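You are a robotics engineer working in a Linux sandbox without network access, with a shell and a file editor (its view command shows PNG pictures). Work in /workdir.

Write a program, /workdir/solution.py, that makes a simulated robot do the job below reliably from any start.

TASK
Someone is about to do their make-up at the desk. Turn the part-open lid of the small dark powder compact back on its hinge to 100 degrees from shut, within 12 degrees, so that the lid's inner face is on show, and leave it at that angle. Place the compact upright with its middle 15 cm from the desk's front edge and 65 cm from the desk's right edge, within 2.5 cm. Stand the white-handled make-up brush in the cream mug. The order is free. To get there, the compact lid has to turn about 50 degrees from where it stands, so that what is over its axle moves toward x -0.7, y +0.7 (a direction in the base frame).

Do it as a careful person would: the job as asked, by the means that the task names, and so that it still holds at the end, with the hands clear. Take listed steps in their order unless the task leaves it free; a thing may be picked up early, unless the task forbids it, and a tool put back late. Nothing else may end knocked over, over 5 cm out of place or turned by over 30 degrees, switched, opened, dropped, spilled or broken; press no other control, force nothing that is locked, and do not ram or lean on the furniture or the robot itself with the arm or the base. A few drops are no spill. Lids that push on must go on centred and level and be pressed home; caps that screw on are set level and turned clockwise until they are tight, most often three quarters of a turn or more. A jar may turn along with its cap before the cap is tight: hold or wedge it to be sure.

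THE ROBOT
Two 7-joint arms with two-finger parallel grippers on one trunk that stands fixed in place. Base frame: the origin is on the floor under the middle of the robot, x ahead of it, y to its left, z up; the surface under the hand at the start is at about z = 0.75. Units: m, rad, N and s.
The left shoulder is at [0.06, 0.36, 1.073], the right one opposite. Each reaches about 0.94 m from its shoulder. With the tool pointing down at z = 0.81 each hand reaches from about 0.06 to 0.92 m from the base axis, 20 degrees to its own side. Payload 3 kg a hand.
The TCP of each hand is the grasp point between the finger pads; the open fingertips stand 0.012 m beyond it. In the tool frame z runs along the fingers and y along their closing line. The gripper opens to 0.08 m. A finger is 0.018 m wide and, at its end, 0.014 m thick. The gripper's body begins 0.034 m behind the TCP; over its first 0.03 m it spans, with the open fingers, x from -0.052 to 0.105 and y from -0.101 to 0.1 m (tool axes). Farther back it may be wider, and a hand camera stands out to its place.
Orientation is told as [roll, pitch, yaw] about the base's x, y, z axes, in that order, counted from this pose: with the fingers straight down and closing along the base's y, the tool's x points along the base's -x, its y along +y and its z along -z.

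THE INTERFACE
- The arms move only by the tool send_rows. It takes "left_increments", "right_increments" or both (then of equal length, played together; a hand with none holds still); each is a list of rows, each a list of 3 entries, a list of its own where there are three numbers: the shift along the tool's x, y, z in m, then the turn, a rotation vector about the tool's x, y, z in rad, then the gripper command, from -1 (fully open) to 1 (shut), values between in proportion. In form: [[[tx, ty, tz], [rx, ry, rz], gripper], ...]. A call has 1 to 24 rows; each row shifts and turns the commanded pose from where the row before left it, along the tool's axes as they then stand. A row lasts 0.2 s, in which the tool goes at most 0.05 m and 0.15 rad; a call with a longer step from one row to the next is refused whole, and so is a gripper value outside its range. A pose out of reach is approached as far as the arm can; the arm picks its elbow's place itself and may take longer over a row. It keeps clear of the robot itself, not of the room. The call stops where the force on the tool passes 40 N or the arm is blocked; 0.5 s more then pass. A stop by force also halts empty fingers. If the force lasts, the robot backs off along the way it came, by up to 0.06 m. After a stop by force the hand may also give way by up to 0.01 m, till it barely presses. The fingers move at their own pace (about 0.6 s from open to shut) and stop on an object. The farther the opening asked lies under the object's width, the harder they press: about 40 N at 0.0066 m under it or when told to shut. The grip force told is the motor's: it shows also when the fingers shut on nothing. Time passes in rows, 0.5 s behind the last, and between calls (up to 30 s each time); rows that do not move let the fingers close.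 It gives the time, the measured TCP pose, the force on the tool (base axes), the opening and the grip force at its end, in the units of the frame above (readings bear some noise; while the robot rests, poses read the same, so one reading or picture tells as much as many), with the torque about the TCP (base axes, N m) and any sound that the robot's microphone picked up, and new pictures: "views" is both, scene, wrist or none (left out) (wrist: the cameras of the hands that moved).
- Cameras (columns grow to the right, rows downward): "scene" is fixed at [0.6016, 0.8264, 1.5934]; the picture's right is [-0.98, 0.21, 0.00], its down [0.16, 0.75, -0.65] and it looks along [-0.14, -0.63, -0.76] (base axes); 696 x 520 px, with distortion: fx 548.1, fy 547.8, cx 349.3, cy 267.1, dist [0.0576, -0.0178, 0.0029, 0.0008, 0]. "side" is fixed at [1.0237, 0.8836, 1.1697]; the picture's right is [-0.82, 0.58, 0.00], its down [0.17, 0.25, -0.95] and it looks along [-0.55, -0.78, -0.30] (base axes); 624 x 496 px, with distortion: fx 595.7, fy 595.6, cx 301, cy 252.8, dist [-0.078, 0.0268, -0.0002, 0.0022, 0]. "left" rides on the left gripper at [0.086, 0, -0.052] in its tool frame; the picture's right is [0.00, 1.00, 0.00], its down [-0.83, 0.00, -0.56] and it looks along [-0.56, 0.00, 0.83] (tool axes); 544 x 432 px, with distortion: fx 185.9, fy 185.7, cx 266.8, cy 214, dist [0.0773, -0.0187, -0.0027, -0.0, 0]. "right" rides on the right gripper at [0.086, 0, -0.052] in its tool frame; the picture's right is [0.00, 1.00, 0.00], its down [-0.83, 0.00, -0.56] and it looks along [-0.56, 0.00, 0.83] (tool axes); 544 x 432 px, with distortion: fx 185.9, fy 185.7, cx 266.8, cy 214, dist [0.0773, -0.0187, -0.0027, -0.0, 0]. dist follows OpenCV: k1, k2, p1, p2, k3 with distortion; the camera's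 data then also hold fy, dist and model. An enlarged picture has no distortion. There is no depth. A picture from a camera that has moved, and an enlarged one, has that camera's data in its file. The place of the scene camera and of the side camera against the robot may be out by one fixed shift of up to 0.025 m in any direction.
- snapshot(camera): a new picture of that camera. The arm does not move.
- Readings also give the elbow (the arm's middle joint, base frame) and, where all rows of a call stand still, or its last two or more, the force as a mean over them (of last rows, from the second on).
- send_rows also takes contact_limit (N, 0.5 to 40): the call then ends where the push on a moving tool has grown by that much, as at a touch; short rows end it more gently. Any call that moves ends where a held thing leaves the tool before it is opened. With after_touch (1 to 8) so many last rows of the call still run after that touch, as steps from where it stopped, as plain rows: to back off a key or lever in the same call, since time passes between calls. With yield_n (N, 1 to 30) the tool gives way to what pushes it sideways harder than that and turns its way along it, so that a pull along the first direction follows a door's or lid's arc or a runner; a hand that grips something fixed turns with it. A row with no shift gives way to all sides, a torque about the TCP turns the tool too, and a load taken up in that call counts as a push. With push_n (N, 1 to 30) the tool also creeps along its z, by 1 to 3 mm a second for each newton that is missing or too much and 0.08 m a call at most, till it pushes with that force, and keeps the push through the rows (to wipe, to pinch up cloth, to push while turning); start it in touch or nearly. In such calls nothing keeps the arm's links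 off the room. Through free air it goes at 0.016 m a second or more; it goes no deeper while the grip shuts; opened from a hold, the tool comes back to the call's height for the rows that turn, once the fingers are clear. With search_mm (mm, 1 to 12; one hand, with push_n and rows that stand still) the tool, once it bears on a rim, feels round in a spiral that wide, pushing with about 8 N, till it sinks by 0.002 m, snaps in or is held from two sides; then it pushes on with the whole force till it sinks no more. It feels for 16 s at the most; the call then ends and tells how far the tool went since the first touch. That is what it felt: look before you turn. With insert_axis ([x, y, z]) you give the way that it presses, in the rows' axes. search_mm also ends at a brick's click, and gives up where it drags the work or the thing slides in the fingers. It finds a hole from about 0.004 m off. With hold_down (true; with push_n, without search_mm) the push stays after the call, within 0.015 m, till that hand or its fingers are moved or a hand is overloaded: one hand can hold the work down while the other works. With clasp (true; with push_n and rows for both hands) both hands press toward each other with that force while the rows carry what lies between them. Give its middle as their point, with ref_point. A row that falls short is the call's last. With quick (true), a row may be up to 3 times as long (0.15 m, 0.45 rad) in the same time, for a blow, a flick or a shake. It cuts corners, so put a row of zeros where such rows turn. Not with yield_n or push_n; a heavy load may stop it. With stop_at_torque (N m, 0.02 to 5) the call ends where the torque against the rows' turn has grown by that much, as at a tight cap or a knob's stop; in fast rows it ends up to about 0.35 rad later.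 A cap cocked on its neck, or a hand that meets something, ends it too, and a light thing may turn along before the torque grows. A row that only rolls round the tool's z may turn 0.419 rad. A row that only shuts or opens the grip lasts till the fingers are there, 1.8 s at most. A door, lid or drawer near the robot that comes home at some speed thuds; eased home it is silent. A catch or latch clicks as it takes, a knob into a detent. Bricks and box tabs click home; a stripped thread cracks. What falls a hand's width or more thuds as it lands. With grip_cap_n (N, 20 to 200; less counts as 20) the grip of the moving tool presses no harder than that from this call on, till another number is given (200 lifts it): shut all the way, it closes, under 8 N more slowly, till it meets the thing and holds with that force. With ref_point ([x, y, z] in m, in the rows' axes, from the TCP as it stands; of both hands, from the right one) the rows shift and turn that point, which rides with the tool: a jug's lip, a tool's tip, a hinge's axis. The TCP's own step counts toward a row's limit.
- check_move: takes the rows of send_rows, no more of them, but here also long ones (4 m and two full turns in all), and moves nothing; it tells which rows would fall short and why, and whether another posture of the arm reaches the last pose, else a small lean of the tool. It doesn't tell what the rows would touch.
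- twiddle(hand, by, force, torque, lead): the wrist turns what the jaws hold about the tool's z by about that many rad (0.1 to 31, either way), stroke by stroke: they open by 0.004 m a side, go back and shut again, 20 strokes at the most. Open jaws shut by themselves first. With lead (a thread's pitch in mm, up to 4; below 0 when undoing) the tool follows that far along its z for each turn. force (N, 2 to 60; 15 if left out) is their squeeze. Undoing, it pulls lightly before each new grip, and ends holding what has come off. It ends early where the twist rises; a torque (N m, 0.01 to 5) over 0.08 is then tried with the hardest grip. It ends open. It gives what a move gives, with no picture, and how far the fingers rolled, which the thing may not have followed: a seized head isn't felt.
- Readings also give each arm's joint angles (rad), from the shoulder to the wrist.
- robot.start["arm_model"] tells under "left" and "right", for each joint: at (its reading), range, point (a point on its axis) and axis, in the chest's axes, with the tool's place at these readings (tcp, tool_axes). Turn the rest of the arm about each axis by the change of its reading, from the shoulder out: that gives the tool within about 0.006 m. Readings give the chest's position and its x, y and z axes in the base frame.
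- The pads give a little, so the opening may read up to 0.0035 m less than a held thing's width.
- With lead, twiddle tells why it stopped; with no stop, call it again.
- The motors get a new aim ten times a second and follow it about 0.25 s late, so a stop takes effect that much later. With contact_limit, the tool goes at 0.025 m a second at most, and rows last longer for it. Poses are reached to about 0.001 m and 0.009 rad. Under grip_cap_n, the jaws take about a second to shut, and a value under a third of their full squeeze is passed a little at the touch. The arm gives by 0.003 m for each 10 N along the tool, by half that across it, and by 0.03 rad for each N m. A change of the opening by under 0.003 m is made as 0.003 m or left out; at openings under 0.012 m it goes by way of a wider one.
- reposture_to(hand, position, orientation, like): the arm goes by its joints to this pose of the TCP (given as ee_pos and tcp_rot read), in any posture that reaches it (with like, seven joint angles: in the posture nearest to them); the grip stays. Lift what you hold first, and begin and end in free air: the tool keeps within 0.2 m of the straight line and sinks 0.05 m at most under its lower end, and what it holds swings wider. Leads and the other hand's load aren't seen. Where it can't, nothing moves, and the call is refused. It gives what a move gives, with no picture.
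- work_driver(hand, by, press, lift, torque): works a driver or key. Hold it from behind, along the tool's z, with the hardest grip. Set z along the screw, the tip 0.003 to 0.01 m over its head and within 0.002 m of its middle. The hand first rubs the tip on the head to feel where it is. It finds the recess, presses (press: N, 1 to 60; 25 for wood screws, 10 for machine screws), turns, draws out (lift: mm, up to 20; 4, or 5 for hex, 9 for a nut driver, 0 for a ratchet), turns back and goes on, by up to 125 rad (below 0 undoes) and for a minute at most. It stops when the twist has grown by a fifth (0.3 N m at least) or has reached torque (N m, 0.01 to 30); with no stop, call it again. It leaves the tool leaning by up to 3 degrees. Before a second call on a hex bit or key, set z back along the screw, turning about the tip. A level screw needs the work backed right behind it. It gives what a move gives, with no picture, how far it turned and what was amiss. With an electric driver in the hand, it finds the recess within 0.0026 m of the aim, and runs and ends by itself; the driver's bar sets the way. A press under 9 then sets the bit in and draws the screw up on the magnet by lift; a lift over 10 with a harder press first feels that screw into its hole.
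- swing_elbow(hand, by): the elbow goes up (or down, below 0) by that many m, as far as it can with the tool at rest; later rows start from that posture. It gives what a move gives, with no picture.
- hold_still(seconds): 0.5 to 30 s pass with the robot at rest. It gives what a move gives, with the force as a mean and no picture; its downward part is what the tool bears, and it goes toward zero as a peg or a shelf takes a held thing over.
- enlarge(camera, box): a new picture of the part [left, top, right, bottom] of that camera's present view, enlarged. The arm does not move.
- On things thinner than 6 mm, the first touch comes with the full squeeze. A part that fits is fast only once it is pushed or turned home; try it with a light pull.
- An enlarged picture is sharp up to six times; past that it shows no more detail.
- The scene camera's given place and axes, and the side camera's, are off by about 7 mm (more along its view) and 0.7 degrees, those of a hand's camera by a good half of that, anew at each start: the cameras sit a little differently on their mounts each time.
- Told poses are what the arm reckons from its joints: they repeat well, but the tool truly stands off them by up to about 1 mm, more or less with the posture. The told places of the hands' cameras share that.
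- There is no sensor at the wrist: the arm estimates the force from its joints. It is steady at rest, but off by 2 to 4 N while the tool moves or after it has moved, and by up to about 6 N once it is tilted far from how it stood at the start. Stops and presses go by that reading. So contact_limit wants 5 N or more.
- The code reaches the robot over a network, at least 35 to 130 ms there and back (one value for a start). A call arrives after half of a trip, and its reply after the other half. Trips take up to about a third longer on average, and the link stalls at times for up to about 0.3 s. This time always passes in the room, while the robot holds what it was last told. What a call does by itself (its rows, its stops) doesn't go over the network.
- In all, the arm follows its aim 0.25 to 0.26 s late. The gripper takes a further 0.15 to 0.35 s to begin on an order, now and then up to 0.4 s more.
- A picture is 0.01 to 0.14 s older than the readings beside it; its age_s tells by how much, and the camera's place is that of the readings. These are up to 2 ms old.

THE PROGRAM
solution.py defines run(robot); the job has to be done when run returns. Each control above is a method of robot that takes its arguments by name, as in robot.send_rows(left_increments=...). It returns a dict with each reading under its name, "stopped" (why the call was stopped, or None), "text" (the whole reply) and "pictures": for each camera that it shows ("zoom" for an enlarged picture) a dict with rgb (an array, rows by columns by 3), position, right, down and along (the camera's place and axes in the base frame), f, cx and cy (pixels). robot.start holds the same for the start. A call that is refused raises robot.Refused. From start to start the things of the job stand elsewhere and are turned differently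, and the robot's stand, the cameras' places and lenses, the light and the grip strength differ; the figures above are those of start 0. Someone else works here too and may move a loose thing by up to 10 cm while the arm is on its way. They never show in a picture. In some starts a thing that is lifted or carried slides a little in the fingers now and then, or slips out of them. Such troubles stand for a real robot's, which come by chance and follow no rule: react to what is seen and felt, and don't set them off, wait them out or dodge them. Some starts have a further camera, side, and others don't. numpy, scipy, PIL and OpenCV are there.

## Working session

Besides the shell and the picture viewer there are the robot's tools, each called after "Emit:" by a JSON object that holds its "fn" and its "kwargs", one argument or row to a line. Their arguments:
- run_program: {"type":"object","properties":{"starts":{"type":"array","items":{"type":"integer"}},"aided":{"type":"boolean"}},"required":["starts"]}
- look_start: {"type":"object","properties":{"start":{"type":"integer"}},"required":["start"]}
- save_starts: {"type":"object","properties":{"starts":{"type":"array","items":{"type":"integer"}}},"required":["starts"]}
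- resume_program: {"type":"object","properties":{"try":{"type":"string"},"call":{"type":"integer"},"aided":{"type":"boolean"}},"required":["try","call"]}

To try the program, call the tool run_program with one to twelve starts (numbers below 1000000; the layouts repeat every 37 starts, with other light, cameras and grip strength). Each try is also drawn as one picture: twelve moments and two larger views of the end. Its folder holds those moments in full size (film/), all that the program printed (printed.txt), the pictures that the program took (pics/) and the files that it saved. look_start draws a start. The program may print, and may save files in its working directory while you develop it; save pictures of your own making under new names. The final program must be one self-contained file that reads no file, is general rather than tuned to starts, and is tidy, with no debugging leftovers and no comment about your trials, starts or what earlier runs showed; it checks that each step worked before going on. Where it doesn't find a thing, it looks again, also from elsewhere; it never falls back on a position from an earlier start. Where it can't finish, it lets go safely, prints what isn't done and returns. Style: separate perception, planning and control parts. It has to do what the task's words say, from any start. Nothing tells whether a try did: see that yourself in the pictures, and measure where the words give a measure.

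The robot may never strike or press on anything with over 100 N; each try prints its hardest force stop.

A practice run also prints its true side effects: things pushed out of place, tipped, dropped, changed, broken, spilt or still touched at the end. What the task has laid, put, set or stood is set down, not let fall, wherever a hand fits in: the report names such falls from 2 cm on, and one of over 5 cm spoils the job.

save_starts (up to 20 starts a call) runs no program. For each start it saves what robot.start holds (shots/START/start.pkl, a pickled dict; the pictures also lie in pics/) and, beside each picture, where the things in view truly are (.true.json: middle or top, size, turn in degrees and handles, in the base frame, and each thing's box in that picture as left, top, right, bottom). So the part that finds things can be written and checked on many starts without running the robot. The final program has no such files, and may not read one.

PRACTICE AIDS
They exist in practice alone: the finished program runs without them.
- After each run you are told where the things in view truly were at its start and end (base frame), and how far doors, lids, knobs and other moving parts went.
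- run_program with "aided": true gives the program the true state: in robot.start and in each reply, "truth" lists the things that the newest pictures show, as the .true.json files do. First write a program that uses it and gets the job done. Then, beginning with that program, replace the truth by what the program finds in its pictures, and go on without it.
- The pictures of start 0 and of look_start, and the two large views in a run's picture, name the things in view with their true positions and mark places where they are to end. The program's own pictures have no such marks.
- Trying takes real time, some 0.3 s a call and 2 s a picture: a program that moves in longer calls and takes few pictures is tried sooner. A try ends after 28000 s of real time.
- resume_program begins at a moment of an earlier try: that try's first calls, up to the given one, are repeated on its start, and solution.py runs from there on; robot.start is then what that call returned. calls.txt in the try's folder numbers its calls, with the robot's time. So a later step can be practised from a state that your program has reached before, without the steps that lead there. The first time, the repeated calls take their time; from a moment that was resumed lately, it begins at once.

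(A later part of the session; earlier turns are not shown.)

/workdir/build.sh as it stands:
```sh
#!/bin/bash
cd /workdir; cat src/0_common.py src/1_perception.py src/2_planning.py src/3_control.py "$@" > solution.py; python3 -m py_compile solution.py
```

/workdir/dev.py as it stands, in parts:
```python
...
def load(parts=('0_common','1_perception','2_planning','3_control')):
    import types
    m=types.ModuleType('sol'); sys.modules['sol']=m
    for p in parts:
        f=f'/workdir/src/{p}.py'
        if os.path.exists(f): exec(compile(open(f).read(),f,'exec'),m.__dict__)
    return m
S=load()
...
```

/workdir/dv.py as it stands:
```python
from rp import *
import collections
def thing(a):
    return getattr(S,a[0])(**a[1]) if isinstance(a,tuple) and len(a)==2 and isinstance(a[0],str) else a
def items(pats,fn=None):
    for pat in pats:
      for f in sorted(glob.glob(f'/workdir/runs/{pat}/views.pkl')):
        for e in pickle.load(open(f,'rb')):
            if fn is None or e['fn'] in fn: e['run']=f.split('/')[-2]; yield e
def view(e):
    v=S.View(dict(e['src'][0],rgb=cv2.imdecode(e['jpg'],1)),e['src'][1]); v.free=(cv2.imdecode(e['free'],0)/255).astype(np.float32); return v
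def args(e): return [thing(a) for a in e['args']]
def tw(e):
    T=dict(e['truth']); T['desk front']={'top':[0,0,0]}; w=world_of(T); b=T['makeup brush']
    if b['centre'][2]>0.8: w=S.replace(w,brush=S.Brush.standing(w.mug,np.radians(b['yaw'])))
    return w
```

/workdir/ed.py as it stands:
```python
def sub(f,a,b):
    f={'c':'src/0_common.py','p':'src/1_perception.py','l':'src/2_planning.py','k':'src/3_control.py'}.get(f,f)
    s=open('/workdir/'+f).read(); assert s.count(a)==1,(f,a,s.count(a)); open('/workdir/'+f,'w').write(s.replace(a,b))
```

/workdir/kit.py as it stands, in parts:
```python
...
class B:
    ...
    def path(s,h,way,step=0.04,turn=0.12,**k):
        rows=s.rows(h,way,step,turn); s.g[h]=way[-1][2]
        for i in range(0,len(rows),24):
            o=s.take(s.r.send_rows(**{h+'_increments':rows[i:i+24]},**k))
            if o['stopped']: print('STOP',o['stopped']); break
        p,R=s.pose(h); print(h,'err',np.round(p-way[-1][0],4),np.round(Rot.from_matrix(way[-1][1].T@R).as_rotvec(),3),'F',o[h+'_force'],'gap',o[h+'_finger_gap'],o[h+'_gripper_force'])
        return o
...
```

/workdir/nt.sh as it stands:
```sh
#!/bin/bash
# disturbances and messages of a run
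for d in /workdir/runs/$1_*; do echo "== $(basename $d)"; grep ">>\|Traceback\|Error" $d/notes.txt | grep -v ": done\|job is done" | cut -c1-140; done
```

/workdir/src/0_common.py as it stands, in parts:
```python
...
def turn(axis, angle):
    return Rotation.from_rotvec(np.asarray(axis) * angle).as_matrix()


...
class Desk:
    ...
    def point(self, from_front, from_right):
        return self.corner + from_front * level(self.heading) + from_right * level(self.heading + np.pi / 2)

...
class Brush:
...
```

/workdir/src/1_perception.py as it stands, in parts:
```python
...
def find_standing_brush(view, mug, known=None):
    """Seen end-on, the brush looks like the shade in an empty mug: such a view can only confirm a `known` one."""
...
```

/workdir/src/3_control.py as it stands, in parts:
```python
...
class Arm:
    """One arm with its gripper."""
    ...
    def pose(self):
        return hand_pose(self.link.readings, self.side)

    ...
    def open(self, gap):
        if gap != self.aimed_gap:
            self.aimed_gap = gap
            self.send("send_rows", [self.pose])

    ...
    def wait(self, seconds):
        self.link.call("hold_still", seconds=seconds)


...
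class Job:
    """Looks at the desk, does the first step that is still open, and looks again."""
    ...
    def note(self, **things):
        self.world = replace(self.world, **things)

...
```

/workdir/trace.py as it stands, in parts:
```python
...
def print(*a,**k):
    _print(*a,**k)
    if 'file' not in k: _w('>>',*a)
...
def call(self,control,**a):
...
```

```bash
cd /workdir && ./build.sh trace.py && cat rp.py | head -30 && cat > t6.py <<'EOF'
from dv import *
c=collections.Counter()
for e in items(['016_*','017_*'],['find_standing_brush']):
    try: w=tw(e)
    except Exception as x: c['notruth']+=1; continue
    a=args(e); r=S.find_standing_brush(view(e),*a); r0=S.find_standing_brush(view(e),a[0])
    c[('stands' if w.brush.stands else 'empty', r is not None, r0 is not None)]+=1
    if w.brush.stands and r is None: print(e['run'],e['call'],len(a))
print(c)
EOF
time python3 t6.py
```

```text
from dev import *
import cv2
def P(run,name):
    f=f'/workdir/runs/{run}/pics/{name}'
    d=json.load(open(f+'.json')); d['rgb']=cv2.imread(f+'.png')[...,::-1].copy(); return d
def draw(v,shape,values,col=(0,255,0),im=None):
    im=v.rgb.copy() if im is None else im
    o=S.Outline(v,shape,values,0.002); c,seen=o.contrasts(o.points(values),0.002); f=seen&(c>0.5)
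    for p,ok,s in zip(v.project(o.points(values)),f,seen):
        cv2.circle(im,(int(p[0]*16),int(p[1]*16)),24,col if ok else (255,0,0) if s else (0,0,255),-1,cv2.LINE_AA,4)
    return im
def vals(c): return np.array([c.x,c.y,c.heading,c.lid])
def pics_at(run,calls):
    """pictures of the given call numbers (calls.txt numbering)"""
    rows=[l.split() for l in open(f'/workdir/runs/{run}/calls.txt')]
    shots=[int(r[0]) for r in rows if len(r)>3 and r[3] in('snapshot','enlarge')]
    files=sorted((f[:-4] for f in os.listdir(f'/workdir/runs/{run}/pics') if f.endswith('.png') and not f.startswith('000')),key=lambda n:int(n.split('_')[0]))
    assert len(shots)==len(files),(len(shots),len(files))
    m=dict(zip(shots,files)); return [P(run,m[c]) for c in calls]
def show(items,cols=4,scale=0.8):
    from lg import sheet
    ims=[];lab=[]
    for run,calls in items:
        for c,p in zip(calls,pics_at(run,calls)): ims.append(p['rgb']); lab.append(f'{run} {c}')
    sheet(ims,'s',cols=cols,scale=scale,labels=lab)
016_start33 57 2
016_start33 86 2
016_start33 114 2
017_start42 70 2
Counter({('stands', True, True): 90, ('empty', False, False): 26, ('stands', True, False): 7, ('stands', False, False): 4})
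real	1m43.205s
user	1m42.139s
sys	0m1.208s
```

```bash
cd /workdir && for r in 014 015 016 017; do for d in runs/${r}_*; do echo "$(basename $d) $(grep -E 'set_down|stopped:' $d/notes.txt | sed -E 's/\[[0-9]+ [0-9]+s\] //' | grep -v 'contact\|touch' | cut -c1-60 | tr '\n' '|')"; done; done
```

```text
014_start16 stopped: stopped in row 24 (left hand): the force on the too|set_down 0.9 gap 0.019|stopped: stopped in row 3 (right hand): the force on the too|set_down 1.0 gap 0.0614|
014_start17 stopped: stopped in row 24 (left hand): the force on the too|set_down -0.2 gap 0.0185|stopped: stopped in row 3 (left hand): the force on the tool|set_down 0.0 gap 0.0612|
014_start18 stopped: stopped in row 24 (right hand): the force on the to|set_down -0.1 gap 0.0187|stopped: stopped in row 3 (right hand): the force on the too|set_down 1.3 gap 0.0616|
014_start19 set_down -6.8 gap 0.0167|
014_start20 stopped: stopped in row 24 (left hand): the force on the too|set_down 2.0 gap 0.0187|stopped: stopped in row 3 (right hand): the force on the too|set_down 0.8 gap 0.0612|stopped: stopped in row 3 (right hand): the force on the too|set_down -0.1 gap 0.0612|
014_start22 stopped: stopped in row 24 (left hand): the force on the too|set_down 1.7 gap 0.0176|stopped: stopped in row 3 (right hand): the force on the too|set_down 1.0 gap 0.0614|
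014_start23 stopped: stopped in row 24 (left hand): the force on the too|set_down -0.2 gap 0.0189|set_down -0.7 gap 0.0614|
014_start24 stopped: stopped in row 24 (left hand): the force on the too|set_down -1.0 gap 0.0186|stopped: stopped in row 3 (right hand): the force on the too|set_down -0.4 gap 0.0611|
014_start25 stopped: stopped in row 24 (left hand): the force on the too|set_down -1.6 gap 0.0184|stopped: stopped in row 3 (right hand): the force on the too|set_down -0.2 gap 0.0612|
014_start26 stopped: stopped in row 24 (left hand): the force on the too|set_down 0.9 gap 0.0191|set_down -0.5 gap 0.0616|
015_start27 stopped: stopped in row 24 (left hand): the force on the too|set_down -0.6 gap 0.0189|stopped: stopped in row 3 (right hand): the force on the too|set_down -0.2 gap 0.0614|
015_start28 stopped: stopped in row 24 (left hand): the force on the too|set_down -2.7 gap 0.0184|stopped: stopped in row 3 (right hand): the force on the too|set_down -0.3 gap 0.0615|
015_start29 stopped: stopped in row 24 (right hand): the force on the to|set_down -3.6 gap 0.0178|stopped: stopped in row 3 (right hand): the force on the too|set_down 0.1 gap 0.0614|
015_start30 stopped: stopped in row 24 (left hand): the force on the too|set_down 1.4 gap 0.0188|stopped: stopped in row 14 (right hand): the force on the to|stopped: stopped in row 3 (right hand): the force on the too|stopped: stopped in row 3 (right hand): the force on the too|set_down -1.2 gap 0.0614|
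015_start31 stopped: stopped in row 24 (left hand): the force on the too|set_down -0.1 gap 0.017|stopped: stopped in row 3 (right hand): the force on the too|set_down 1.3 gap 0.0612|stopped: stopped in row 3 (right hand): the force on the too|set_down -0.2 gap 0.0612|
015_start32 stopped: stopped in row 24 (left hand): the force on the too|set_down -0.9 gap 0.0187|stopped: stopped in row 3 (right hand): the force on the too|set_down -0.3 gap 0.0615|
015_start33 stopped: stopped in row 5 (right hand): the force on the too|set_down -1.7 gap 0.0184|stopped: stopped in row 24 (left hand): the force on the too|set_down 0.1 gap 0.0188|set_down -0.3 gap 0.0614|
015_start34 stopped: stopped in row 24 (left hand): the force on the too|set_down 0.5 gap 0.0192|set_down -0.6 gap 0.0614|
015_start35 stopped: stopped in row 24 (left hand): the force on the too|set_down 3.1 gap 0.0196|stopped: stopped in row 14 (right hand): the force on the to|stopped: stopped in row 3 (right hand): the force on the too|stopped: stopped in row 10 (right hand): the held thing left|stopped: stopped in row 2 (right hand): the force on the too|set_down 12.2 gap 0.0|stopped: stopped in row 3 (right hand): the force on the too|set_down -0.1 gap 0.0613|
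015_start36 stopped: stopped in row 24 (left hand): the force on the too|set_down 1.2 gap 0.0191|
016_start1 stopped: stopped in row 24 (left hand): the force on the too|set_down -1.4 gap 0.0162|stopped: stopped in row 3 (right hand): the force on the too|set_down 3.1 gap 0.0611|
016_start14 set_down -1.7 gap 0.0154|stopped: stopped in row 24 (left hand): the force on the too|set_down 2.0 gap 0.0192|set_down -0.9 gap 0.0614|
016_start21 set_down -1.8 gap 0.0164|stopped: stopped in row 24 (left hand): the force on the too|set_down -0.7 gap 0.0187|set_down 0.5 gap 0.0614|
016_start29 set_down -8.2 gap 0.0162|stopped: stopped in row 4 (right hand): the held thing left |stopped: stopped in row 3 (right hand): the force on the too|set_down 0.9 gap 0.0614|
016_start3 stopped: stopped in row 24 (left hand): the force on the too|set_down 2.4 gap 0.0189|stopped: stopped in row 3 (right hand): the force on the too|set_down -0.5 gap 0.0615|
016_start33 stopped: stopped in row 24 (right hand): the force on the to|set_down -2.9 gap 0.0181|set_down -0.1 gap 0.0615|
016_start35 stopped: stopped in row 24 (left hand): the force on the too|set_down -2.0 gap 0.0182|stopped: stopped in row 6 (right hand): the held thing left |set_down 0.0 gap 0.0613|
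016_start4 stopped: stopped in row 24 (left hand): the force on the too|set_down -0.2 gap 0.0188|stopped: stopped in row 4 (right hand): the force on the too|set_down -0.3 gap 0.0612|
016_start7 stopped: stopped in row 24 (left hand): the force on the too|set_down -4.2 gap 0.0173|
016_start9 stopped: stopped in row 24 (right hand): the force on the to|set_down -1.5 gap 0.0182|stopped: stopped in row 13 (right hand): the force on the to|stopped: stopped in row 3 (right hand): the force on the too|set_down 1.8 gap 0.0612|
017_start37 stopped: stopped in row 24 (left hand): the force on the too|set_down 0.3 gap 0.0187|stopped: stopped in row 3 (right hand): the force on the too|set_down 0.7 gap 0.0612|
017_start38 stopped: stopped in row 24 (left hand): the force on the too|set_down 0.4 gap 0.0176|stopped: stopped in row 3 (right hand): the force on the too|set_down 1.1 gap 0.0612|
017_start39 stopped: stopped in row 24 (left hand): the force on the too|set_down 2.3 gap 0.0195|stopped: stopped in row 7 (right hand): the held thing left |set_down 0.6 gap 0.0612|
017_start40 stopped: stopped in row 24 (left hand): the force on the too|set_down -2.0 gap 0.0168|stopped: stopped in row 3 (right hand): the force on the too|set_down 0.4 gap 0.0615|
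017_start41 stopped: stopped in row 24 (left hand): the force on the too|set_down 0.3 gap 0.0185|stopped: stopped in row 3 (right hand): the force on the too|set_down -0.1 gap 0.0613|
017_start42 stopped: stopped in row 24 (left hand): the force on the too|set_down 2.1 gap 0.0193|stopped: stopped in row 3 (right hand): the force on the too|set_down 1.2 gap 0.0611|
017_start43 stopped: stopped in row 24 (left hand): the force on the too|set_down 1.4 gap 0.0188|set_down -0.9 gap 0.0612|
017_start44 stopped: stopped in row 24 (left hand): the force on the too|set_down 0.7 gap 0.0189|
017_start45 stopped: stopped in row 24 (left hand): the force on the too|set_down 1.0 gap 0.0186|stopped: stopped in row 3 (right hand): the force on the too|set_down 0.1 gap 0.0616|
017_start46 stopped: stopped in row 24 (right hand): the force on the to|set_down -3.1 gap 0.0182|set_down -0.8 gap 0.0616|
017_start47 stopped: stopped in row 24 (left hand): the force on the too|set_down 1.0 gap 0.0188|set_down -0.9 gap 0.0613|
017_start48 stopped: stopped in row 24 (left hand): the force on the too|set_down -0.4 gap 0.0186|stopped: stopped in row 3 (right hand): the force on the too|set_down 0.6 gap 0.0614|
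```

```bash
cd /workdir && ls runs/017_start40; cat runs/017_start40/printed.txt; tail -5 runs/017_start40/calls.txt; for r in 014 015 016 017; do ./nt.sh $r; done | grep -B1 '>>' | head -80
```

```text
calls.txt
film
film.png
notes.txt
pics
printed.txt
solution.py
views.pkl
stand_brush: done
turn_lid: done
carry_compact: done
The job is done.
102 153.5 s snapshot
103 153.5 s snapshot
104 153.6 s enlarge
105 153.9 s enlarge
106 154.4 s enlarge
== 014_start17
[23 24s] >> stand_brush: the mug is not where it was
== 014_start18
[85 123s] >> carry_compact: the compact is not where it was
== 014_start19
[22 26s] >> stand_brush: the mug is not where it was
[105 154s] >> carry_compact: the compact is not where it was
[117 164s] >> carry_compact: there is no grasp on the compact
--
== 014_start26
[25 27s] >> stand_brush: the mug is not where it was
--
== 015_start29
[22 25s] >> stand_brush: the mug is not where it was
== 015_start30
[93 144s] >> carry_compact: the hand met something on its way to the compact
--
== 015_start32
[61 89s] >> turn_lid: the compact is not where it was
== 015_start33
[48 73s] >> stand_brush: the mug is not where it was
--
== 015_start35
[86 124s] >> carry_compact: the hand met something on its way to the compact
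[116 174s] >> carry_compact: the compact did not get to its place
== 015_start36
[80 119s] >> carry_compact: there is no grasp on the compact
--
== 016_start14
[10 4s] >> stand_brush: there is no grasp on the brush
[20 24s] >> shift_brush: the brush is not where it was
[31 36s] >> stand_brush: there is no grasp on the brush
== 016_start21
[12 4s] >> stand_brush: there is no grasp on the brush
== 016_start29
[85 130s] >> carry_compact: the compact is not where it was
[115 179s] >> carry_compact: the compact did not get to its place
== 016_start3
[87 132s] >> carry_compact: the compact is not where it was
--
== 016_start35
[92 133s] >> carry_compact: the compact did not get to its place
--
== 016_start7
[84 124s] >> carry_compact: there is no grasp on the compact
== 016_start9
[89 147s] >> carry_compact: the compact is not where it was
--
== 017_start39
[92 134s] >> carry_compact: the compact did not get to its place
--
== 017_start42
[61 90s] >> turn_lid: the compact is not where it was
--
== 017_start44
[84 122s] >> carry_compact: there is no grasp on the compact
--
== 017_start46
[61 89s] >> turn_lid: the compact is not where it was
```

```bash
cd /workdir && python3 - <<'EOF'
from ed import sub
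sub('k','elif short > 0.012:','elif short > 0.02:')
EOF
cat > fault.py <<'EOF'

# ---------------- practice only: injected faults ----------------
_F={'n':0}
_init=Job.__init__
def init(self,robot):
    _init(self,robot); _F['mode']=int(round(abs(robot.start['left_ee_pos'][0])*1e4))%6; print('fault mode',_F['mode'])
Job.__init__=init
def _slip(arm):
    z=[[0,0,0],[0,0,0]]
    arm.link.call('send_rows',**{f'{arm.side}_increments':[z+[0.0]]})
    arm.wait(0.7)
    arm.link.call('send_rows',**{f'{arm.side}_increments':[z+[1.0]]})
    print('FAULT: slipped at',arm.pose.point.round(3))
_follow=Arm.follow
def follow(self,path,**o):
    if self.holds and self.gap<0.03 and _F['mode'] in(0,1,2):
        _F['n']+=1
        if _F['n']==_F['mode']+1:
            cut=max(1,int(len(path)*(0.3,0.4,0.6)[_F['mode']]))
            _follow(self,path[:cut],**o); _slip(self); return False
    return _follow(self,path,**o)
Arm.follow=follow
_lift=Job.lift_brush
def lift(self,planner,dest,widths):
    arm,held,back=_lift(self,planner,dest,widths)
    if planner is plan_brush_pick and not _F['n']:
        if _F['mode']==3:
            _F['n']=1; R=turn([0,1,0],np.radians(16)); held=Brush(R@held.tip,R@held.axis); print('FAULT: turned in the fingers')
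        if _F['mode']==4:
            _F['n']=1; m=self.world.mug; self.note(mug=replace(m,x=m.x-0.03,y=m.y-0.06)); print('FAULT: mug belief moved')
    return arm,held,back
Job.lift_brush=lift
_survey=Job.survey
def survey(self):
    _survey(self)
    if _F['mode']==5 and not _F['n']:
        _F['n']=1; b=self.world.brush; self.note(brush=Brush(b.tip+[-0.02,0.03,0],b.axis)); print('FAULT: brush belief moved')
Job.survey=survey
EOF
./build.sh trace.py fault.py; python3 - <<'EOF'
import pickle,glob
for f in sorted(glob.glob('/workdir/shots/*/start.pkl'),key=lambda s:int(s.split('/')[-2])):
    d=pickle.load(open(f,'rb')); print(f.split('/')[-2],int(round(abs(d['left_ee_pos'][0])*1e4))%6,end=' | ')
EOF
```

```text
0 2 | 1 0 | 2 3 | 3 1 | 4 0 | 5 3 | 6 0 | 7 4 | 8 3 | 9 3 | 10 2 | 11 5 | 12 2 | 13 4 | 14 2 | 15 0 | 16 0 | 17 5 | 18 1 | 19 2 | 20 1 | 21 4 | 22 2 | 23 4 | 24 4 | 25 1 | 26 1 | 27 3 | 28 5 | 29 2 | 30 1 | 31 0 | 32 2 | 33 0 | 34 0 | 35 5 | 36 3 | 37 3 | 38 4 | 39 0 | 
```

Emit:
{"fn": "run_program", "kwargs": {
  "starts": [4,3,10,2,7,11,20,27],
  "aided": true
}}

```text
start 4: the program ran to its end; ended at 287 s after 189 calls; force stops 0; side effects: none; picture: runs/018_start4/film.png
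truly, at the start (base frame, m): compact lid middle [0.665, -0.242, 0.791], turned to 49.9 degrees (shut 0.0, open 115.0); powder compact middle [0.67, -0.229, 0.757], turned 161.0 degrees; desk front top [0.62, -0.12, 0.75], turned -90.0 degrees; makeup brush middle [0.649, 0.016, 0.766], turned -10.0 degrees; mug middle [0.607, 0.338, 0.797], turned 143.0 degrees; bedside cabinet middle [1.148, -0.918, 0.25], turned -90.0 degrees
truly, at the end (base frame, m): compact lid middle [0.627, -0.138, 0.795], turned to 99.1 degrees (shut 0.0, open 115.0); powder compact middle [0.642, -0.102, 0.757], turned 158.0 degrees; desk front top [0.62, -0.12, 0.75], turned -90.0 degrees; makeup brush middle [0.633, 0.331, 0.834], turned 22.0 degrees; mug middle [0.607, 0.338, 0.797], turned 143.0 degrees; bedside cabinet middle [1.148, -0.918, 0.25], turned -90.0 degrees; pocket tissue pack middle [0.868, 0.302, 0.761], turned 10.0 degrees; left desk drawer middle [0.69, 0.246, 0.649], slid to 0.0 (shut 0.0, open 0.35); right desk drawer middle [0.69, -0.403, 0.649], slid to 0.0 (shut 0.0, open 0.35); sponge middle [0.58, 0.59, 0.766]
truly, parts that move: compact lid turns from 0 (shut) to 115 (open) degrees: 49.9 at the start, 49.9 to 100.7 on the way, 99.1 at the end; left desk drawer slides from 0 (shut) to 350 (open) mm: 0 at the start, 0 to 0 on the way, 0 at the end; right desk drawer slides from 0 (shut) to 350 (open) mm: 0 at the start, 0 to 0 on the way, 0 at the end
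fault mode 0
FAULT: slipped at [0.677 0.011 0.794]
stand_brush: the brush slipped out of the fingers
stand_brush: done
turn_lid: done
carry_compact: done
turn_lid: done
turn_lid: done
The job is done.

start 3: the program ran to its end; ended at 212 s after 140 calls; force stops 0; side effects: none; picture: runs/018_start3/film.png
truly, at the start (base frame, m): compact lid middle [0.723, -0.258, 0.791], turned to 49.9 degrees (shut 0.0, open 115.0); powder compact middle [0.717, -0.245, 0.757], turned -156.0 degrees; desk front top [0.62, -0.02, 0.75], turned -90.0 degrees; makeup brush middle [0.661, 0.26, 0.766], turned 51.0 degrees; mug middle [0.609, 0.442, 0.797], turned 73.0 degrees; bedside cabinet middle [1.148, -0.818, 0.25], turned -90.0 degrees; right desk drawer middle [0.69, -0.303, 0.649], slid to 0.0 (shut 0.0, open 0.35)
truly, at the end (base frame, m): compact lid middle [0.655, -0.039, 0.795], turned to 99.5 degrees (shut 0.0, open 115.0); powder compact middle [0.639, -0.002, 0.757], turned -156.0 degrees; desk front top [0.62, -0.02, 0.75], turned -90.0 degrees; makeup brush middle [0.612, 0.434, 0.834], turned 47.0 degrees; mug middle [0.609, 0.442, 0.797], turned 73.0 degrees; bedside cabinet middle [1.148, -0.818, 0.25], turned -90.0 degrees; pocket tissue pack middle [0.868, 0.402, 0.761], turned 10.0 degrees; right desk drawer middle [0.69, -0.303, 0.649], slid to 0.0 (shut 0.0, open 0.35); tissue middle [0.908, 0.229, 0.754], its own corners [[0.86, 0.329, 0.75], [0.829, 0.143, 0.754], [0.888, 0.212, 0.761], [0.997, 0.304, 0.751]], 85% lying open; left desk drawer middle [0.69, 0.346, 0.649], slid to 0.0 (shut 0.0, open 0.35)
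truly, parts that move: compact lid turns from 0 (shut) to 115 (open) degrees: 49.9 at the start, 49.7 to 99.6 on the way, 99.5 at the end; right desk drawer slides from 0 (shut) to 350 (open) mm: 0 at the start, 0 to 0 on the way, 0 at the end; left desk drawer slides from 0 (shut) to 350 (open) mm: 0 at the start, 0 to 0 on the way, 0 at the end; hand soap pump slides from 0 (shut) to 13 (open) mm: -0 at the start, -0 to -0 on the way, -0 at the end
fault mode 1
FAULT: slipped at [0.671 0.304 0.991]
stand_brush: the brush slipped out of the fingers
stand_brush: done
turn_lid: done
carry_compact: done
The job is done.

start 10: the program ran to its end; ended at 182 s after 127 calls; force stops 0; side effects: none; picture: runs/018_start10/film.png
truly, at the start (base frame, m): compact lid middle [0.683, -0.219, 0.791], turned to 49.9 degrees (shut 0.0, open 115.0); powder compact middle [0.682, -0.233, 0.757], turned -6.0 degrees; desk front top [0.57, -0.12, 0.75], turned -90.0 degrees; makeup brush middle [0.468, 0.073, 0.766], turned 83.0 degrees; mug middle [0.651, 0.336, 0.797], turned 7.0 degrees; bedside cabinet middle [1.098, -0.918, 0.25], turned -90.0 degrees; pocket tissue pack middle [0.818, 0.302, 0.761], turned 10.0 degrees
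truly, at the end (base frame, m): compact lid middle [0.589, -0.059, 0.795], turned to 99.7 degrees (shut 0.0, open 115.0); powder compact middle [0.59, -0.099, 0.757], turned 1.0 degrees; desk front top [0.57, -0.12, 0.75], turned -90.0 degrees; makeup brush middle [0.643, 0.341, 0.834], turned 31.0 degrees; mug middle [0.651, 0.336, 0.797], turned 7.0 degrees; bedside cabinet middle [1.098, -0.918, 0.25], turned -90.0 degrees; pocket tissue pack middle [0.818, 0.302, 0.761], turned 10.0 degrees; left desk drawer middle [0.64, 0.246, 0.649], slid to 0.0 (shut 0.0, open 0.35); right desk drawer middle [0.64, -0.403, 0.649], slid to 0.0 (shut 0.0, open 0.35); sponge middle [0.53, 0.59, 0.766]
truly, parts that move: compact lid turns from 0 (shut) to 115 (open) degrees: 49.9 at the start, 49.8 to 100.2 on the way, 99.7 at the end; left desk drawer slides from 0 (shut) to 350 (open) mm: 0 at the start, 0 to 0 on the way, 0 at the end; right desk drawer slides from 0 (shut) to 350 (open) mm: 0 at the start, 0 to 0 on the way, 0 at the end
fault mode 2
FAULT: slipped at [0.642 0.34  0.91 ]
stand_brush: the brush slipped out of the fingers
turn_lid: done
carry_compact: the compact did not get to its place
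carry_compact: done
The job is done.

start 2: the program ran to its end; ended at 154 s after 106 calls; force stops 0; side effects: none; picture: runs/018_start2/film.png
truly, at the start (base frame, m): compact lid middle [0.629, -0.129, 0.791], turned to 49.9 degrees (shut 0.0, open 115.0); powder compact middle [0.615, -0.131, 0.757], turned -82.0 degrees; desk front top [0.57, -0.07, 0.75], turned -90.0 degrees; makeup brush middle [0.489, 0.117, 0.766], turned 57.0 degrees; mug middle [0.667, 0.241, 0.797], turned -93.0 degrees; bedside cabinet middle [1.098, -0.868, 0.25], turned -90.0 degrees; pocket tissue pack middle [0.818, 0.352, 0.761], turned 10.0 degrees
truly, at the end (base frame, m): compact lid middle [0.623, -0.04, 0.795], turned to 97.3 degrees (shut 0.0, open 115.0); powder compact middle [0.584, -0.045, 0.757], turned -83.0 degrees; desk front top [0.57, -0.07, 0.75], turned -90.0 degrees; makeup brush middle [0.658, 0.257, 0.858], turned 0.0 degrees; mug middle [0.667, 0.241, 0.797], turned -93.0 degrees; bedside cabinet middle [1.098, -0.868, 0.25], turned -90.0 degrees; pocket tissue pack middle [0.818, 0.352, 0.761], turned 10.0 degrees; left desk drawer middle [0.64, 0.296, 0.649], slid to 0.0 (shut 0.0, open 0.35); tissue middle [0.858, 0.18, 0.754], its own corners [[0.81, 0.279, 0.75], [0.779, 0.093, 0.754], [0.838, 0.162, 0.761], [0.947, 0.254, 0.751]], 85% lying open
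truly, parts that move: compact lid turns from 0 (shut) to 115 (open) degrees: 49.9 at the start, 49.7 to 97.3 on the way, 97.3 at the end; right desk drawer slides from 0 (shut) to 350 (open) mm: 0 at the start, 0 to 0 on the way, 0 at the end; hand soap pump slides from 0 (shut) to 13 (open) mm: -0 at the start, -0 to -0 on the way, -0 at the end; left desk drawer slides from 0 (shut) to 350 (open) mm: 0 at the start, 0 to 0 on the way, 0 at the end; sprayer button slides from 0 (shut) to 4 (open) mm: -0 at the start, -0 to -0 on the way, -0 at the end
fault mode 3
FAULT: turned in the fingers
stand_brush: done
turn_lid: done
carry_compact: done
The job is done.

start 7: the program ran to its end; ended at 276 s after 171 calls; force stops 0; side effects: none; picture: runs/018_start7/film.png
truly, at the start (base frame, m): compact lid middle [0.715, -0.05, 0.791], turned to 49.9 degrees (shut 0.0, open 115.0); powder compact middle [0.727, -0.043, 0.757], turned 120.0 degrees; desk front top [0.62, -0.02, 0.75], turned -90.0 degrees; makeup brush middle [0.605, 0.236, 0.766], turned -101.0 degrees; mug middle [0.73, 0.357, 0.797], turned -26.0 degrees; bedside cabinet middle [1.148, -0.818, 0.25], turned -90.0 degrees
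truly, at the end (base frame, m): compact lid middle [0.605, -0.023, 0.795], turned to 98.7 degrees (shut 0.0, open 115.0); powder compact middle [0.636, 0.002, 0.757], turned 129.0 degrees; desk front top [0.62, -0.02, 0.75], turned -90.0 degrees; makeup brush middle [0.724, 0.373, 0.834], turned 20.0 degrees; mug middle [0.73, 0.357, 0.797], turned -26.0 degrees; bedside cabinet middle [1.148, -0.818, 0.25], turned -90.0 degrees; pocket tissue pack middle [0.868, 0.402, 0.761], turned 10.0 degrees; tissue middle [0.908, 0.229, 0.754], its own corners [[0.86, 0.329, 0.75], [0.829, 0.143, 0.754], [0.888, 0.212, 0.761], [0.997, 0.304, 0.751]], 85% lying open; left desk drawer middle [0.69, 0.346, 0.649], slid to 0.0 (shut 0.0, open 0.35)
truly, parts that move: compact lid turns from 0 (shut) to 115 (open) degrees: 49.9 at the start, 49.8 to 98.8 on the way, 98.7 at the end; right desk drawer slides from 0 (shut) to 350 (open) mm: 0 at the start, 0 to 0 on the way, 0 at the end; left desk drawer slides from 0 (shut) to 350 (open) mm: 0 at the start, 0 to 0 on the way, 0 at the end; laptop lid turns from 0 (shut) to 135 (open) degrees: -0 at the start, -0 to -0 on the way, -0 at the end
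fault mode 4
FAULT: mug belief moved
stand_brush: done
turn_lid: done
carry_compact: there is no grasp on the compact
draw_compact: the compact is not where it was
carry_compact: the compact did not get to its place
carry_compact: done
The job is done.

start 11: the program ran to its end; ended at 203 s after 129 calls; force stops 0; side effects: none; picture: runs/018_start11/film.png
truly, at the start (base frame, m): compact lid middle [0.656, -0.313, 0.791], turned to 49.9 degrees (shut 0.0, open 115.0); powder compact middle [0.668, -0.32, 0.757], turned 61.0 degrees; desk front top [0.62, -0.12, 0.75], turned -90.0 degrees; makeup brush middle [0.572, 0.021, 0.766], turned 23.0 degrees; mug middle [0.738, 0.322, 0.797], turned 28.0 degrees; bedside cabinet middle [1.148, -0.918, 0.25], turned -90.0 degrees
truly, at the end (base frame, m): compact lid middle [0.605, -0.085, 0.794], turned to 100.1 degrees (shut 0.0, open 115.0); powder compact middle [0.64, -0.104, 0.757], turned 61.0 degrees; desk front top [0.62, -0.12, 0.75], turned -90.0 degrees; makeup brush middle [0.733, 0.321, 0.834], turned 22.0 degrees; mug middle [0.738, 0.322, 0.797], turned 28.0 degrees; bedside cabinet middle [1.148, -0.918, 0.25], turned -90.0 degrees; pocket tissue pack middle [0.868, 0.302, 0.761], turned 10.0 degrees; left desk drawer middle [0.69, 0.246, 0.649], slid to 0.0 (shut 0.0, open 0.35); right desk drawer middle [0.69, -0.403, 0.649], slid to 0.0 (shut 0.0, open 0.35); sponge middle [0.58, 0.59, 0.766]; tissue middle [0.908, 0.13, 0.754], its own corners [[0.86, 0.229, 0.75], [0.829, 0.043, 0.754], [0.888, 0.112, 0.761], [0.997, 0.204, 0.751]], 85% lying open; travel pot lid middle [0.83, 0.55, 0.783], turned -90.0 degrees
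truly, parts that move: compact lid turns from 0 (shut) to 115 (open) degrees: 49.9 at the start, 49.4 to 100.7 on the way, 100.1 at the end; left desk drawer slides from 0 (shut) to 350 (open) mm: 0 at the start, 0 to 0 on the way, 0 at the end; right desk drawer slides from 0 (shut) to 350 (open) mm: 0 at the start, 0 to 0 on the way, 0 at the end; sprayer button slides from 0 (shut) to 4 (open) mm: -0 at the start, -0 to -0 on the way, -0 at the end
fault mode 5
FAULT: brush belief moved
stand_brush: the brush is not where it was
stand_brush: done
turn_lid: done
carry_compact: done
The job is done.

start 20: the program ran to its end; ended at 212 s after 142 calls; force stops 0; side effects: none; picture: runs/018_start20/film.png
truly, at the start (base frame, m): compact lid middle [0.715, -0.25, 0.791], turned to 49.9 degrees (shut 0.0, open 115.0); powder compact middle [0.701, -0.248, 0.757], turned -99.0 degrees; desk front top [0.67, -0.07, 0.75], turned -90.0 degrees; makeup brush middle [0.774, -0.001, 0.766], turned 75.0 degrees; mug middle [0.696, 0.302, 0.797], turned 155.0 degrees; bedside cabinet middle [1.198, -0.868, 0.25], turned -90.0 degrees
truly, at the end (base frame, m): compact lid middle [0.728, -0.06, 0.795], turned to 97.0 degrees (shut 0.0, open 115.0); powder compact middle [0.69, -0.054, 0.757], turned -98.0 degrees; desk front top [0.67, -0.07, 0.75], turned -90.0 degrees; makeup brush middle [0.723, 0.304, 0.833], turned 18.0 degrees; mug middle [0.696, 0.302, 0.797], turned 155.0 degrees; bedside cabinet middle [1.198, -0.868, 0.25], turned -90.0 degrees; pocket tissue pack middle [0.918, 0.352, 0.761], turned 10.0 degrees; left desk drawer middle [0.74, 0.296, 0.649], slid to 0.0 (shut 0.0, open 0.35); right desk drawer middle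 [0.74, -0.353, 0.649], slid to 0.0 (shut 0.0, open 0.35); tissue middle [0.958, 0.18, 0.754], its own corners [[0.91, 0.279, 0.75], [0.879, 0.093, 0.754], [0.938, 0.162, 0.761], [1.047, 0.254, 0.751]], 85% lying open
truly, parts that move: compact lid turns from 0 (shut) to 115 (open) degrees: 49.9 at the start, 49.8 to 97 on the way, 97 at the end; left desk drawer slides from 0 (shut) to 350 (open) mm: 0 at the start, 0 to 0 on the way, 0 at the end; right desk drawer slides from 0 (shut) to 350 (open) mm: 0 at the start, 0 to 0 on the way, 0 at the end; laptop lid turns from 0 (shut) to 135 (open) degrees: -0 at the start, -0 to -0 on the way, -0 at the end; sprayer button slides from 0 (shut) to 4 (open) mm: -0 at the start, -0 to -0 on the way, -0 at the end
fault mode 1
FAULT: slipped at [0.767 0.09  0.99 ]
stand_brush: the brush slipped out of the fingers
stand_brush: done
turn_lid: done
carry_compact: done
The job is done.

start 27: the program ran to its end; ended at 259 s after 231 calls; force stops 0; side effects: none; picture: runs/018_start27/film.png
truly, at the start (base frame, m): compact lid middle [0.594, -0.313, 0.791], turned to 49.9 degrees (shut 0.0, open 115.0); powder compact middle [0.608, -0.315, 0.757], turned 84.0 degrees; desk front top [0.57, -0.07, 0.75], turned -90.0 degrees; makeup brush middle [0.589, 0.081, 0.766], turned 12.0 degrees; mug middle [0.535, 0.342, 0.797], turned 108.0 degrees; bedside cabinet middle [1.098, -0.868, 0.25], turned -90.0 degrees; tissue middle [0.858, 0.18, 0.754], its own corners [[0.81, 0.279, 0.75], [0.779, 0.093, 0.754], [0.838, 0.162, 0.761], [0.947, 0.254, 0.751]], 85% lying open
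truly, at the end (base frame, m): compact lid middle [0.546, -0.049, 0.794], turned to 101.0 degrees (shut 0.0, open 115.0); powder compact middle [0.587, -0.052, 0.757], turned 85.0 degrees; desk front top [0.57, -0.07, 0.75], turned -90.0 degrees; makeup brush middle [0.525, 0.322, 0.858], turned 21.0 degrees; mug middle [0.539, 0.342, 0.797], turned 104.0 degrees; bedside cabinet middle [1.098, -0.868, 0.25], turned -90.0 degrees; hand soap pump middle [0.976, -0.536, 0.937], slid to -0.0 (shut 0.0, open 0.013); tissue middle [0.858, 0.18, 0.754], its own corners [[0.81, 0.279, 0.75], [0.779, 0.093, 0.754], [0.838, 0.162, 0.761], [0.947, 0.254, 0.751]], 85% lying open; pocket tissue pack middle [0.818, 0.352, 0.761], turned 10.0 degrees; pointed cap middle [0.977, -0.415, 0.841], turned -90.0 degrees; round cap middle [0.983, -0.449, 0.829], turned -82.0 degrees; hand soap bottle collar middle [0.984, -0.543, 0.836], turned -132.0 degrees; saline bottle middle [0.977, -0.415, 0.787], turned -90.0 degrees; hair tie crimp middle [0.933, 0.08, 0.752], turned 135.0 degrees; cooling lotion bottle middle [0.983, -0.449, 0.788], turned -82.0 degrees; hair tie middle [0.935, 0.065, 0.752]
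truly, parts that move: compact lid turns from 0 (shut) to 115 (open) degrees: 49.9 at the start, 49.6 to 101 on the way, 101 at the end; left desk drawer slides from 0 (shut) to 350 (open) mm: 0 at the start, 0 to 0 on the way, 0 at the end; right desk drawer slides from 0 (shut) to 350 (open) mm: 0 at the start, 0 to 0 on the way, 0 at the end; hand soap pump slides from 0 (shut) to 13 (open) mm: -0 at the start, -0 to -0 on the way, -0 at the end; surface cleaner trigger turns from 0 (shut) to 20 (open) degrees: -0 at the start, -0 to -0 on the way, -0 at the end; sprayer button slides from 0 (shut) to 4 (open) mm: -0 at the start, -0 to -0 on the way, -0 at the end
fault mode 3
FAULT: turned in the fingers
stand_brush: done
turn_lid: done
carry_compact: done
Not done: the brush was not found
```

```bash
cd /workdir && for s in 2 27; do grep -v "track\|NO$" runs/018_start$s/notes.txt | cut -c1-150 | sed -n 1,45p; echo; done; grep "compact" runs/018_start4/notes.txt | grep -v track | cut -c1-130 | tail -32
```

```text
[0 0s] >> fault mode 3
[5 4s] truth compact lid ((0.629, -0.129, 0.791), None, None, 49.9)
[5 4s] truth powder compact ((0.615, -0.131, 0.757), -82.0, 0, None)
[5 4s] truth makeup brush ((0.489, 0.117, 0.766), 57.0, 0, None)
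[5 4s] truth mug ((0.667, 0.241, 0.797), -93.0, 0, None)
[5 4s] fit [-0.0028 -0.0042 -0.0014] match 0.99 view 1.00 ok
[6 4s] fit [-0.0003 -0.0017  0.0013] match 0.96 view 1.00 ok
[6 4s] desk [ 0.5841 -0.0452  0.75  ]
[7 4s] fit mug 0.6660 0.2560 None match 0.93 view 1.00 ok
[13 4s] fit brush [0.484  0.1148 0.76  ] 55.4 stands False match 0.90 view 1.00 ok
[14 4s] fit compact 0.6131 -0.1277 yaw -82.2 lid 50.5 match 0.92 view 1.00 ok
[20 28s] fit brush [0.4898 0.1183 0.76  ] 56.4 stands False match 0.89 view 1.00 ok
[29 40s] >> FAULT: turned in the fingers
[34 48s] truth makeup brush ((0.664, 0.257, 0.957), 2.0, 58, None)
[34 48s] fit mug 0.6641 0.2513 None match 0.85 view 1.00 ok
[35 54s] set_down -7.0 gap 0.018
[36 54s] truth makeup brush ((0.653, 0.257, 0.864), 1.0, 12, None)
[36 54s] fit mug 0.6647 0.2522 None match 0.81 view 0.68 ok
[40 58s] truth makeup brush ((0.658, 0.257, 0.858), 0.0, 1, None)
[40 58s] >> stand_brush: done
[50 74s] fit mug 0.6653 0.2550 None match 0.76 view 1.00 ok
[51 74s] fit brush [0.6766 0.2515 0.8257] 8.9 stands True match 0.55 view 1.00 ok
[52 74s] fit compact 0.6135 -0.1280 yaw -82.3 lid 50.6 match 0.92 view 1.00 ok
[57 87s] fit compact 0.6134 -0.1303 yaw -83.6 lid 50.6 match 0.95 view 1.00 ok
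[69 105s] >> turn_lid: done
[74 114s] truth compact lid ((0.654, -0.126, 0.795), None, None, 97.2)
[74 114s] truth powder compact ((0.616, -0.131, 0.757), -83.0, 0, None)
[76 114s] fit mug 0.6654 0.2545 None match 0.76 view 1.00 ok
[77 114s] fit brush [0.6786 0.2519 0.8252] -0.9 stands True match 0.52 view 1.00 ok
[78 114s] fit compact 0.6141 -0.1272 yaw -83.6 lid 97.4 match 1.00 view 1.00 ok
[83 125s] fit compact 0.6146 -0.1292 yaw -83.3 lid 97.0 match 1.00 view 1.00 ok
[93 138s] stopped: stopped in row 3 (right hand): the force on the tool changed by as much as was asked; the commanded pose now l
[94 139s] set_down -0.2 gap 0.0613
[97 143s] >> carry_compact: done
[102 152s] truth compact lid ((0.623, -0.04, 0.795), None, None, 97.3)
[102 152s] truth powder compact ((0.584, -0.045, 0.757), -83.0, 0, None)
[104 152s] fit mug 0.6655 0.2546 None match 0.76 view 1.00 ok
[105 152s] fit brush [0.6787 0.2513 0.8289] -3.3 stands True match 0.49 view 1.00 ok
[106 152s] fit compact 0.5827 -0.0399 yaw -83.6 lid 97.7 match 0.99 view 1.00 ok
[106 152s] >> The job is done.

[0 0s] >> fault mode 3
[5 4s] truth compact lid ((0.594, -0.313, 0.791), None, None, 49.9)
[5 4s] truth powder compact ((0.608, -0.315, 0.757), 84.0, 0, None)
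[5 4s] truth makeup brush ((0.589, 0.081, 0.766), 12.0, 0, None)
[5 4s] truth mug ((0.535, 0.342, 0.797), 108.0, 0, None)
[5 4s] fit [-0.0018  0.0001  0.0042] match 1.00 view 1.00 ok
[6 4s] fit [ 0.0023 -0.0002 -0.0025] match 0.98 view 1.00 ok
[6 4s] desk [ 0.5894 -0.0524  0.75  ]
[7 4s] fit mug 0.5400 0.3266 None match 0.95 view 1.00 ok
[10 4s] fit brush [0.5879 0.0826 0.76  ] 12.9 stands False match 0.92 view 1.00 ok
[11 4s] fit compact 0.6074 -0.3162 yaw 83.6 lid 42.0 match 0.99 view 1.00 ok
[17 23s] fit brush [0.5913 0.0795 0.76  ] 13.9 stands False match 0.67 view 1.00 ok
[26 34s] >> FAULT: turned in the fingers
[31 41s] truth makeup brush ((0.536, 0.327, 0.952), 19.0, 58, None)
[31 41s] fit mug 0.5429 0.3253 None match 0.93 view 1.00 ok
[32 46s] set_down -8.3 gap 0.0192
[33 46s] truth makeup brush ((0.523, 0.321, 0.862), 21.0, 11, None)
[33 46s] truth mug ((0.539, 0.342, 0.797), 104.0, 0, None)
[33 46s] fit mug 0.5447 0.3258 None match 0.75 view 0.64 ok
[37 51s] truth makeup brush ((0.525, 0.322, 0.858), 21.0, 1, None)
[37 51s] >> stand_brush: done
[46 64s] fit mug 0.5407 0.3270 None match 0.65 view 1.00 ok
[49 64s] fit brush [0.5531 0.3553 0.76  ] 26.4 stands False match 0.68 view 1.00 ok
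[51 64s] fit compact 0.6074 -0.3161 yaw 83.7 lid 41.6 match 0.98 view 1.00 ok
[95 111s] fit compact 0.6073 -0.3151 yaw 86.5 lid 48.4 match 0.97 view 1.00 ok
[107 128s] >> turn_lid: done
[113 141s] truth compact lid ((0.567, -0.313, 0.794), None, None, 101.0)
[113 141s] truth powder compact ((0.607, -0.316, 0.757), 86.0, 0, None)
[115 141s] fit mug 0.5407 0.3268 None match 0.65 view 1.00 ok
[117 141s] fit brush [0.5555 0.356  0.76  ] 27.4 stands False match 0.67 view 1.00 ok
[120 141s] fit compact 0.6071 -0.3177 yaw 85.8 lid 100.7 match 1.00 view 1.00 ok
[166 188s] fit compact 0.6072 -0.3158 yaw 85.5 lid 100.0 match 0.94 view 1.00 ok
[176 203s] stopped: stopped in row 3 (right hand): the force on the tool changed by as much as was asked; the commanded pose now l
[177 204s] set_down 0.7 gap 0.0611
[180 208s] >> carry_compact: done
[186 222s] truth compact lid ((0.546, -0.049, 0.794), None, None, 101.0)
[186 222s] truth powder compact ((0.587, -0.052, 0.757), 85.0, 0, None)
[188 222s] fit mug 0.5407 0.3269 None match 0.64 view 1.00 ok
[190 222s] fit brush [0.5527 0.3547 0.76  ] 27.1 stands False match 0.67 view 1.00 ok
[196 222s] fit compact 0.5869 -0.0550 yaw 85.1 lid 100.3 match 0.96 view 1.00 ok
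[231 255s] >> Not done: the brush was not found

[5 4s] truth compact lid ((0.665, -0.242, 0.791), None, None, 49.9)
[5 4s] truth powder compact ((0.67, -0.229, 0.757), 161.0, 0, None)
[11 4s] fit compact 0.6728 -0.2297 yaw 160.4 lid 42.5 match 0.95 view 1.00 ok
[44 59s] fit compact 0.6724 -0.2292 yaw 158.3 lid 48.1 match 1.00 view 1.00 ok
[83 122s] fit compact 0.6735 -0.2295 yaw 159.7 lid 41.5 match 0.89 view 1.00 ok
[88 135s] fit compact 0.6705 -0.2279 yaw 160.4 lid 51.1 match 1.00 view 1.00 ok
[105 165s] truth compact lid ((0.657, -0.265, 0.795), None, None, 98.3)
[105 165s] truth powder compact ((0.67, -0.228, 0.757), 161.0, 0, None)
[109 165s] fit compact 0.6729 -0.2279 yaw 163.8 lid 99.5 match 0.79 view 1.00 ok
[114 178s] fit compact 0.6707 -0.2272 yaw 160.2 lid 98.5 match 0.97 view 1.00 ok
[128 196s] >> carry_compact: done
[133 206s] truth compact lid ((0.626, -0.139, 0.795), None, None, 98.3)
[133 206s] truth powder compact ((0.64, -0.102, 0.757), 160.0, 0, None)
[137 206s] fit compact 0.6431 -0.1021 yaw 158.6 lid 91.1 match 0.85 view 1.00 ok
[142 219s] fit compact 0.6398 -0.1009 yaw 159.5 lid 98.5 match 0.97 view 1.00 ok
[159 245s] truth compact lid ((0.626, -0.138, 0.794), None, None, 100.7)
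[159 245s] truth powder compact ((0.64, -0.101, 0.757), 159.0, 0, None)
[163 245s] fit compact 0.6436 -0.1004 yaw 158.4 lid 93.5 match 0.83 view 1.00 ok
[168 259s] fit compact 0.6405 -0.0996 yaw 159.1 lid 100.8 match 1.00 view 1.00 ok
[185 285s] truth compact lid ((0.627, -0.138, 0.795), None, None, 99.1)
[185 285s] truth powder compact ((0.642, -0.102, 0.757), 158.0, 0, None)
[189 285s] fit compact 0.6451 -0.1014 yaw 157.7 lid 99.0 match 0.90 view 1.00 ok
```

View /workdir/runs/018_start27/film.png

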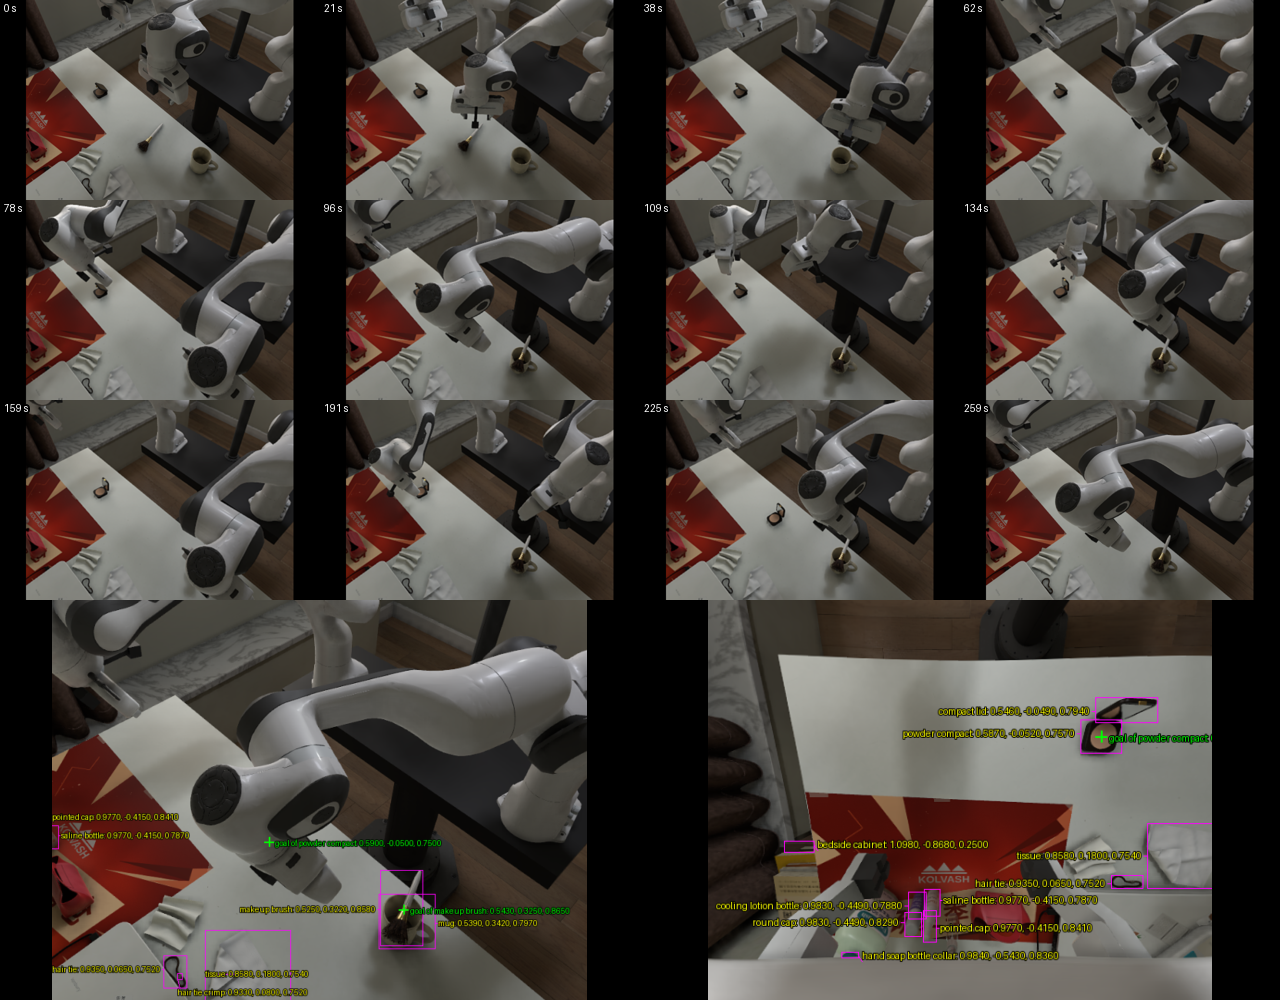

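```bash
cd /workdir && cat > fault2.py <<'EOF'

_H=[]
def _grab(arm,held,tag):
    p=arm.link.call('snapshot',camera=arm.side)['pictures'][arm.side]
    _H.append(dict(tag=tag,pic=p,shift=arm.camera.shift,pose=(arm.pose.point,arm.pose.axes),gap=arm.gap,held=(held.tip,held.axis),truth=dict(TR)))
    _p.dump(_H,open('held.pkl','wb'))
_lift2=_lift
def _lift(self,*a):
    arm,held,back=_lift2(self,*a); _F['held']=held; _grab(arm,held,'lifted'); return arm,held,back
_sd2=Job.set_down
def sd2(self,arm,*a):
    _grab(arm,_F['held'],'over'); r=_sd2(self,arm,*a); _grab(arm,_F['held'],'down'); return r
Job.set_down=sd2
Job.open_steps=lambda self:[self.stand_brush] if not self.tries else []
Job.survey=lambda self:_survey(self) if not self.tries else None
_init3=Job.__init__
def init3(self,robot):
    _init3(self,robot)
    if _F['mode']!=3: _F['mode']=9
Job.__init__=init3
EOF
./build.sh trace.py fault.py fault2.py
```

```text
(no output)
```

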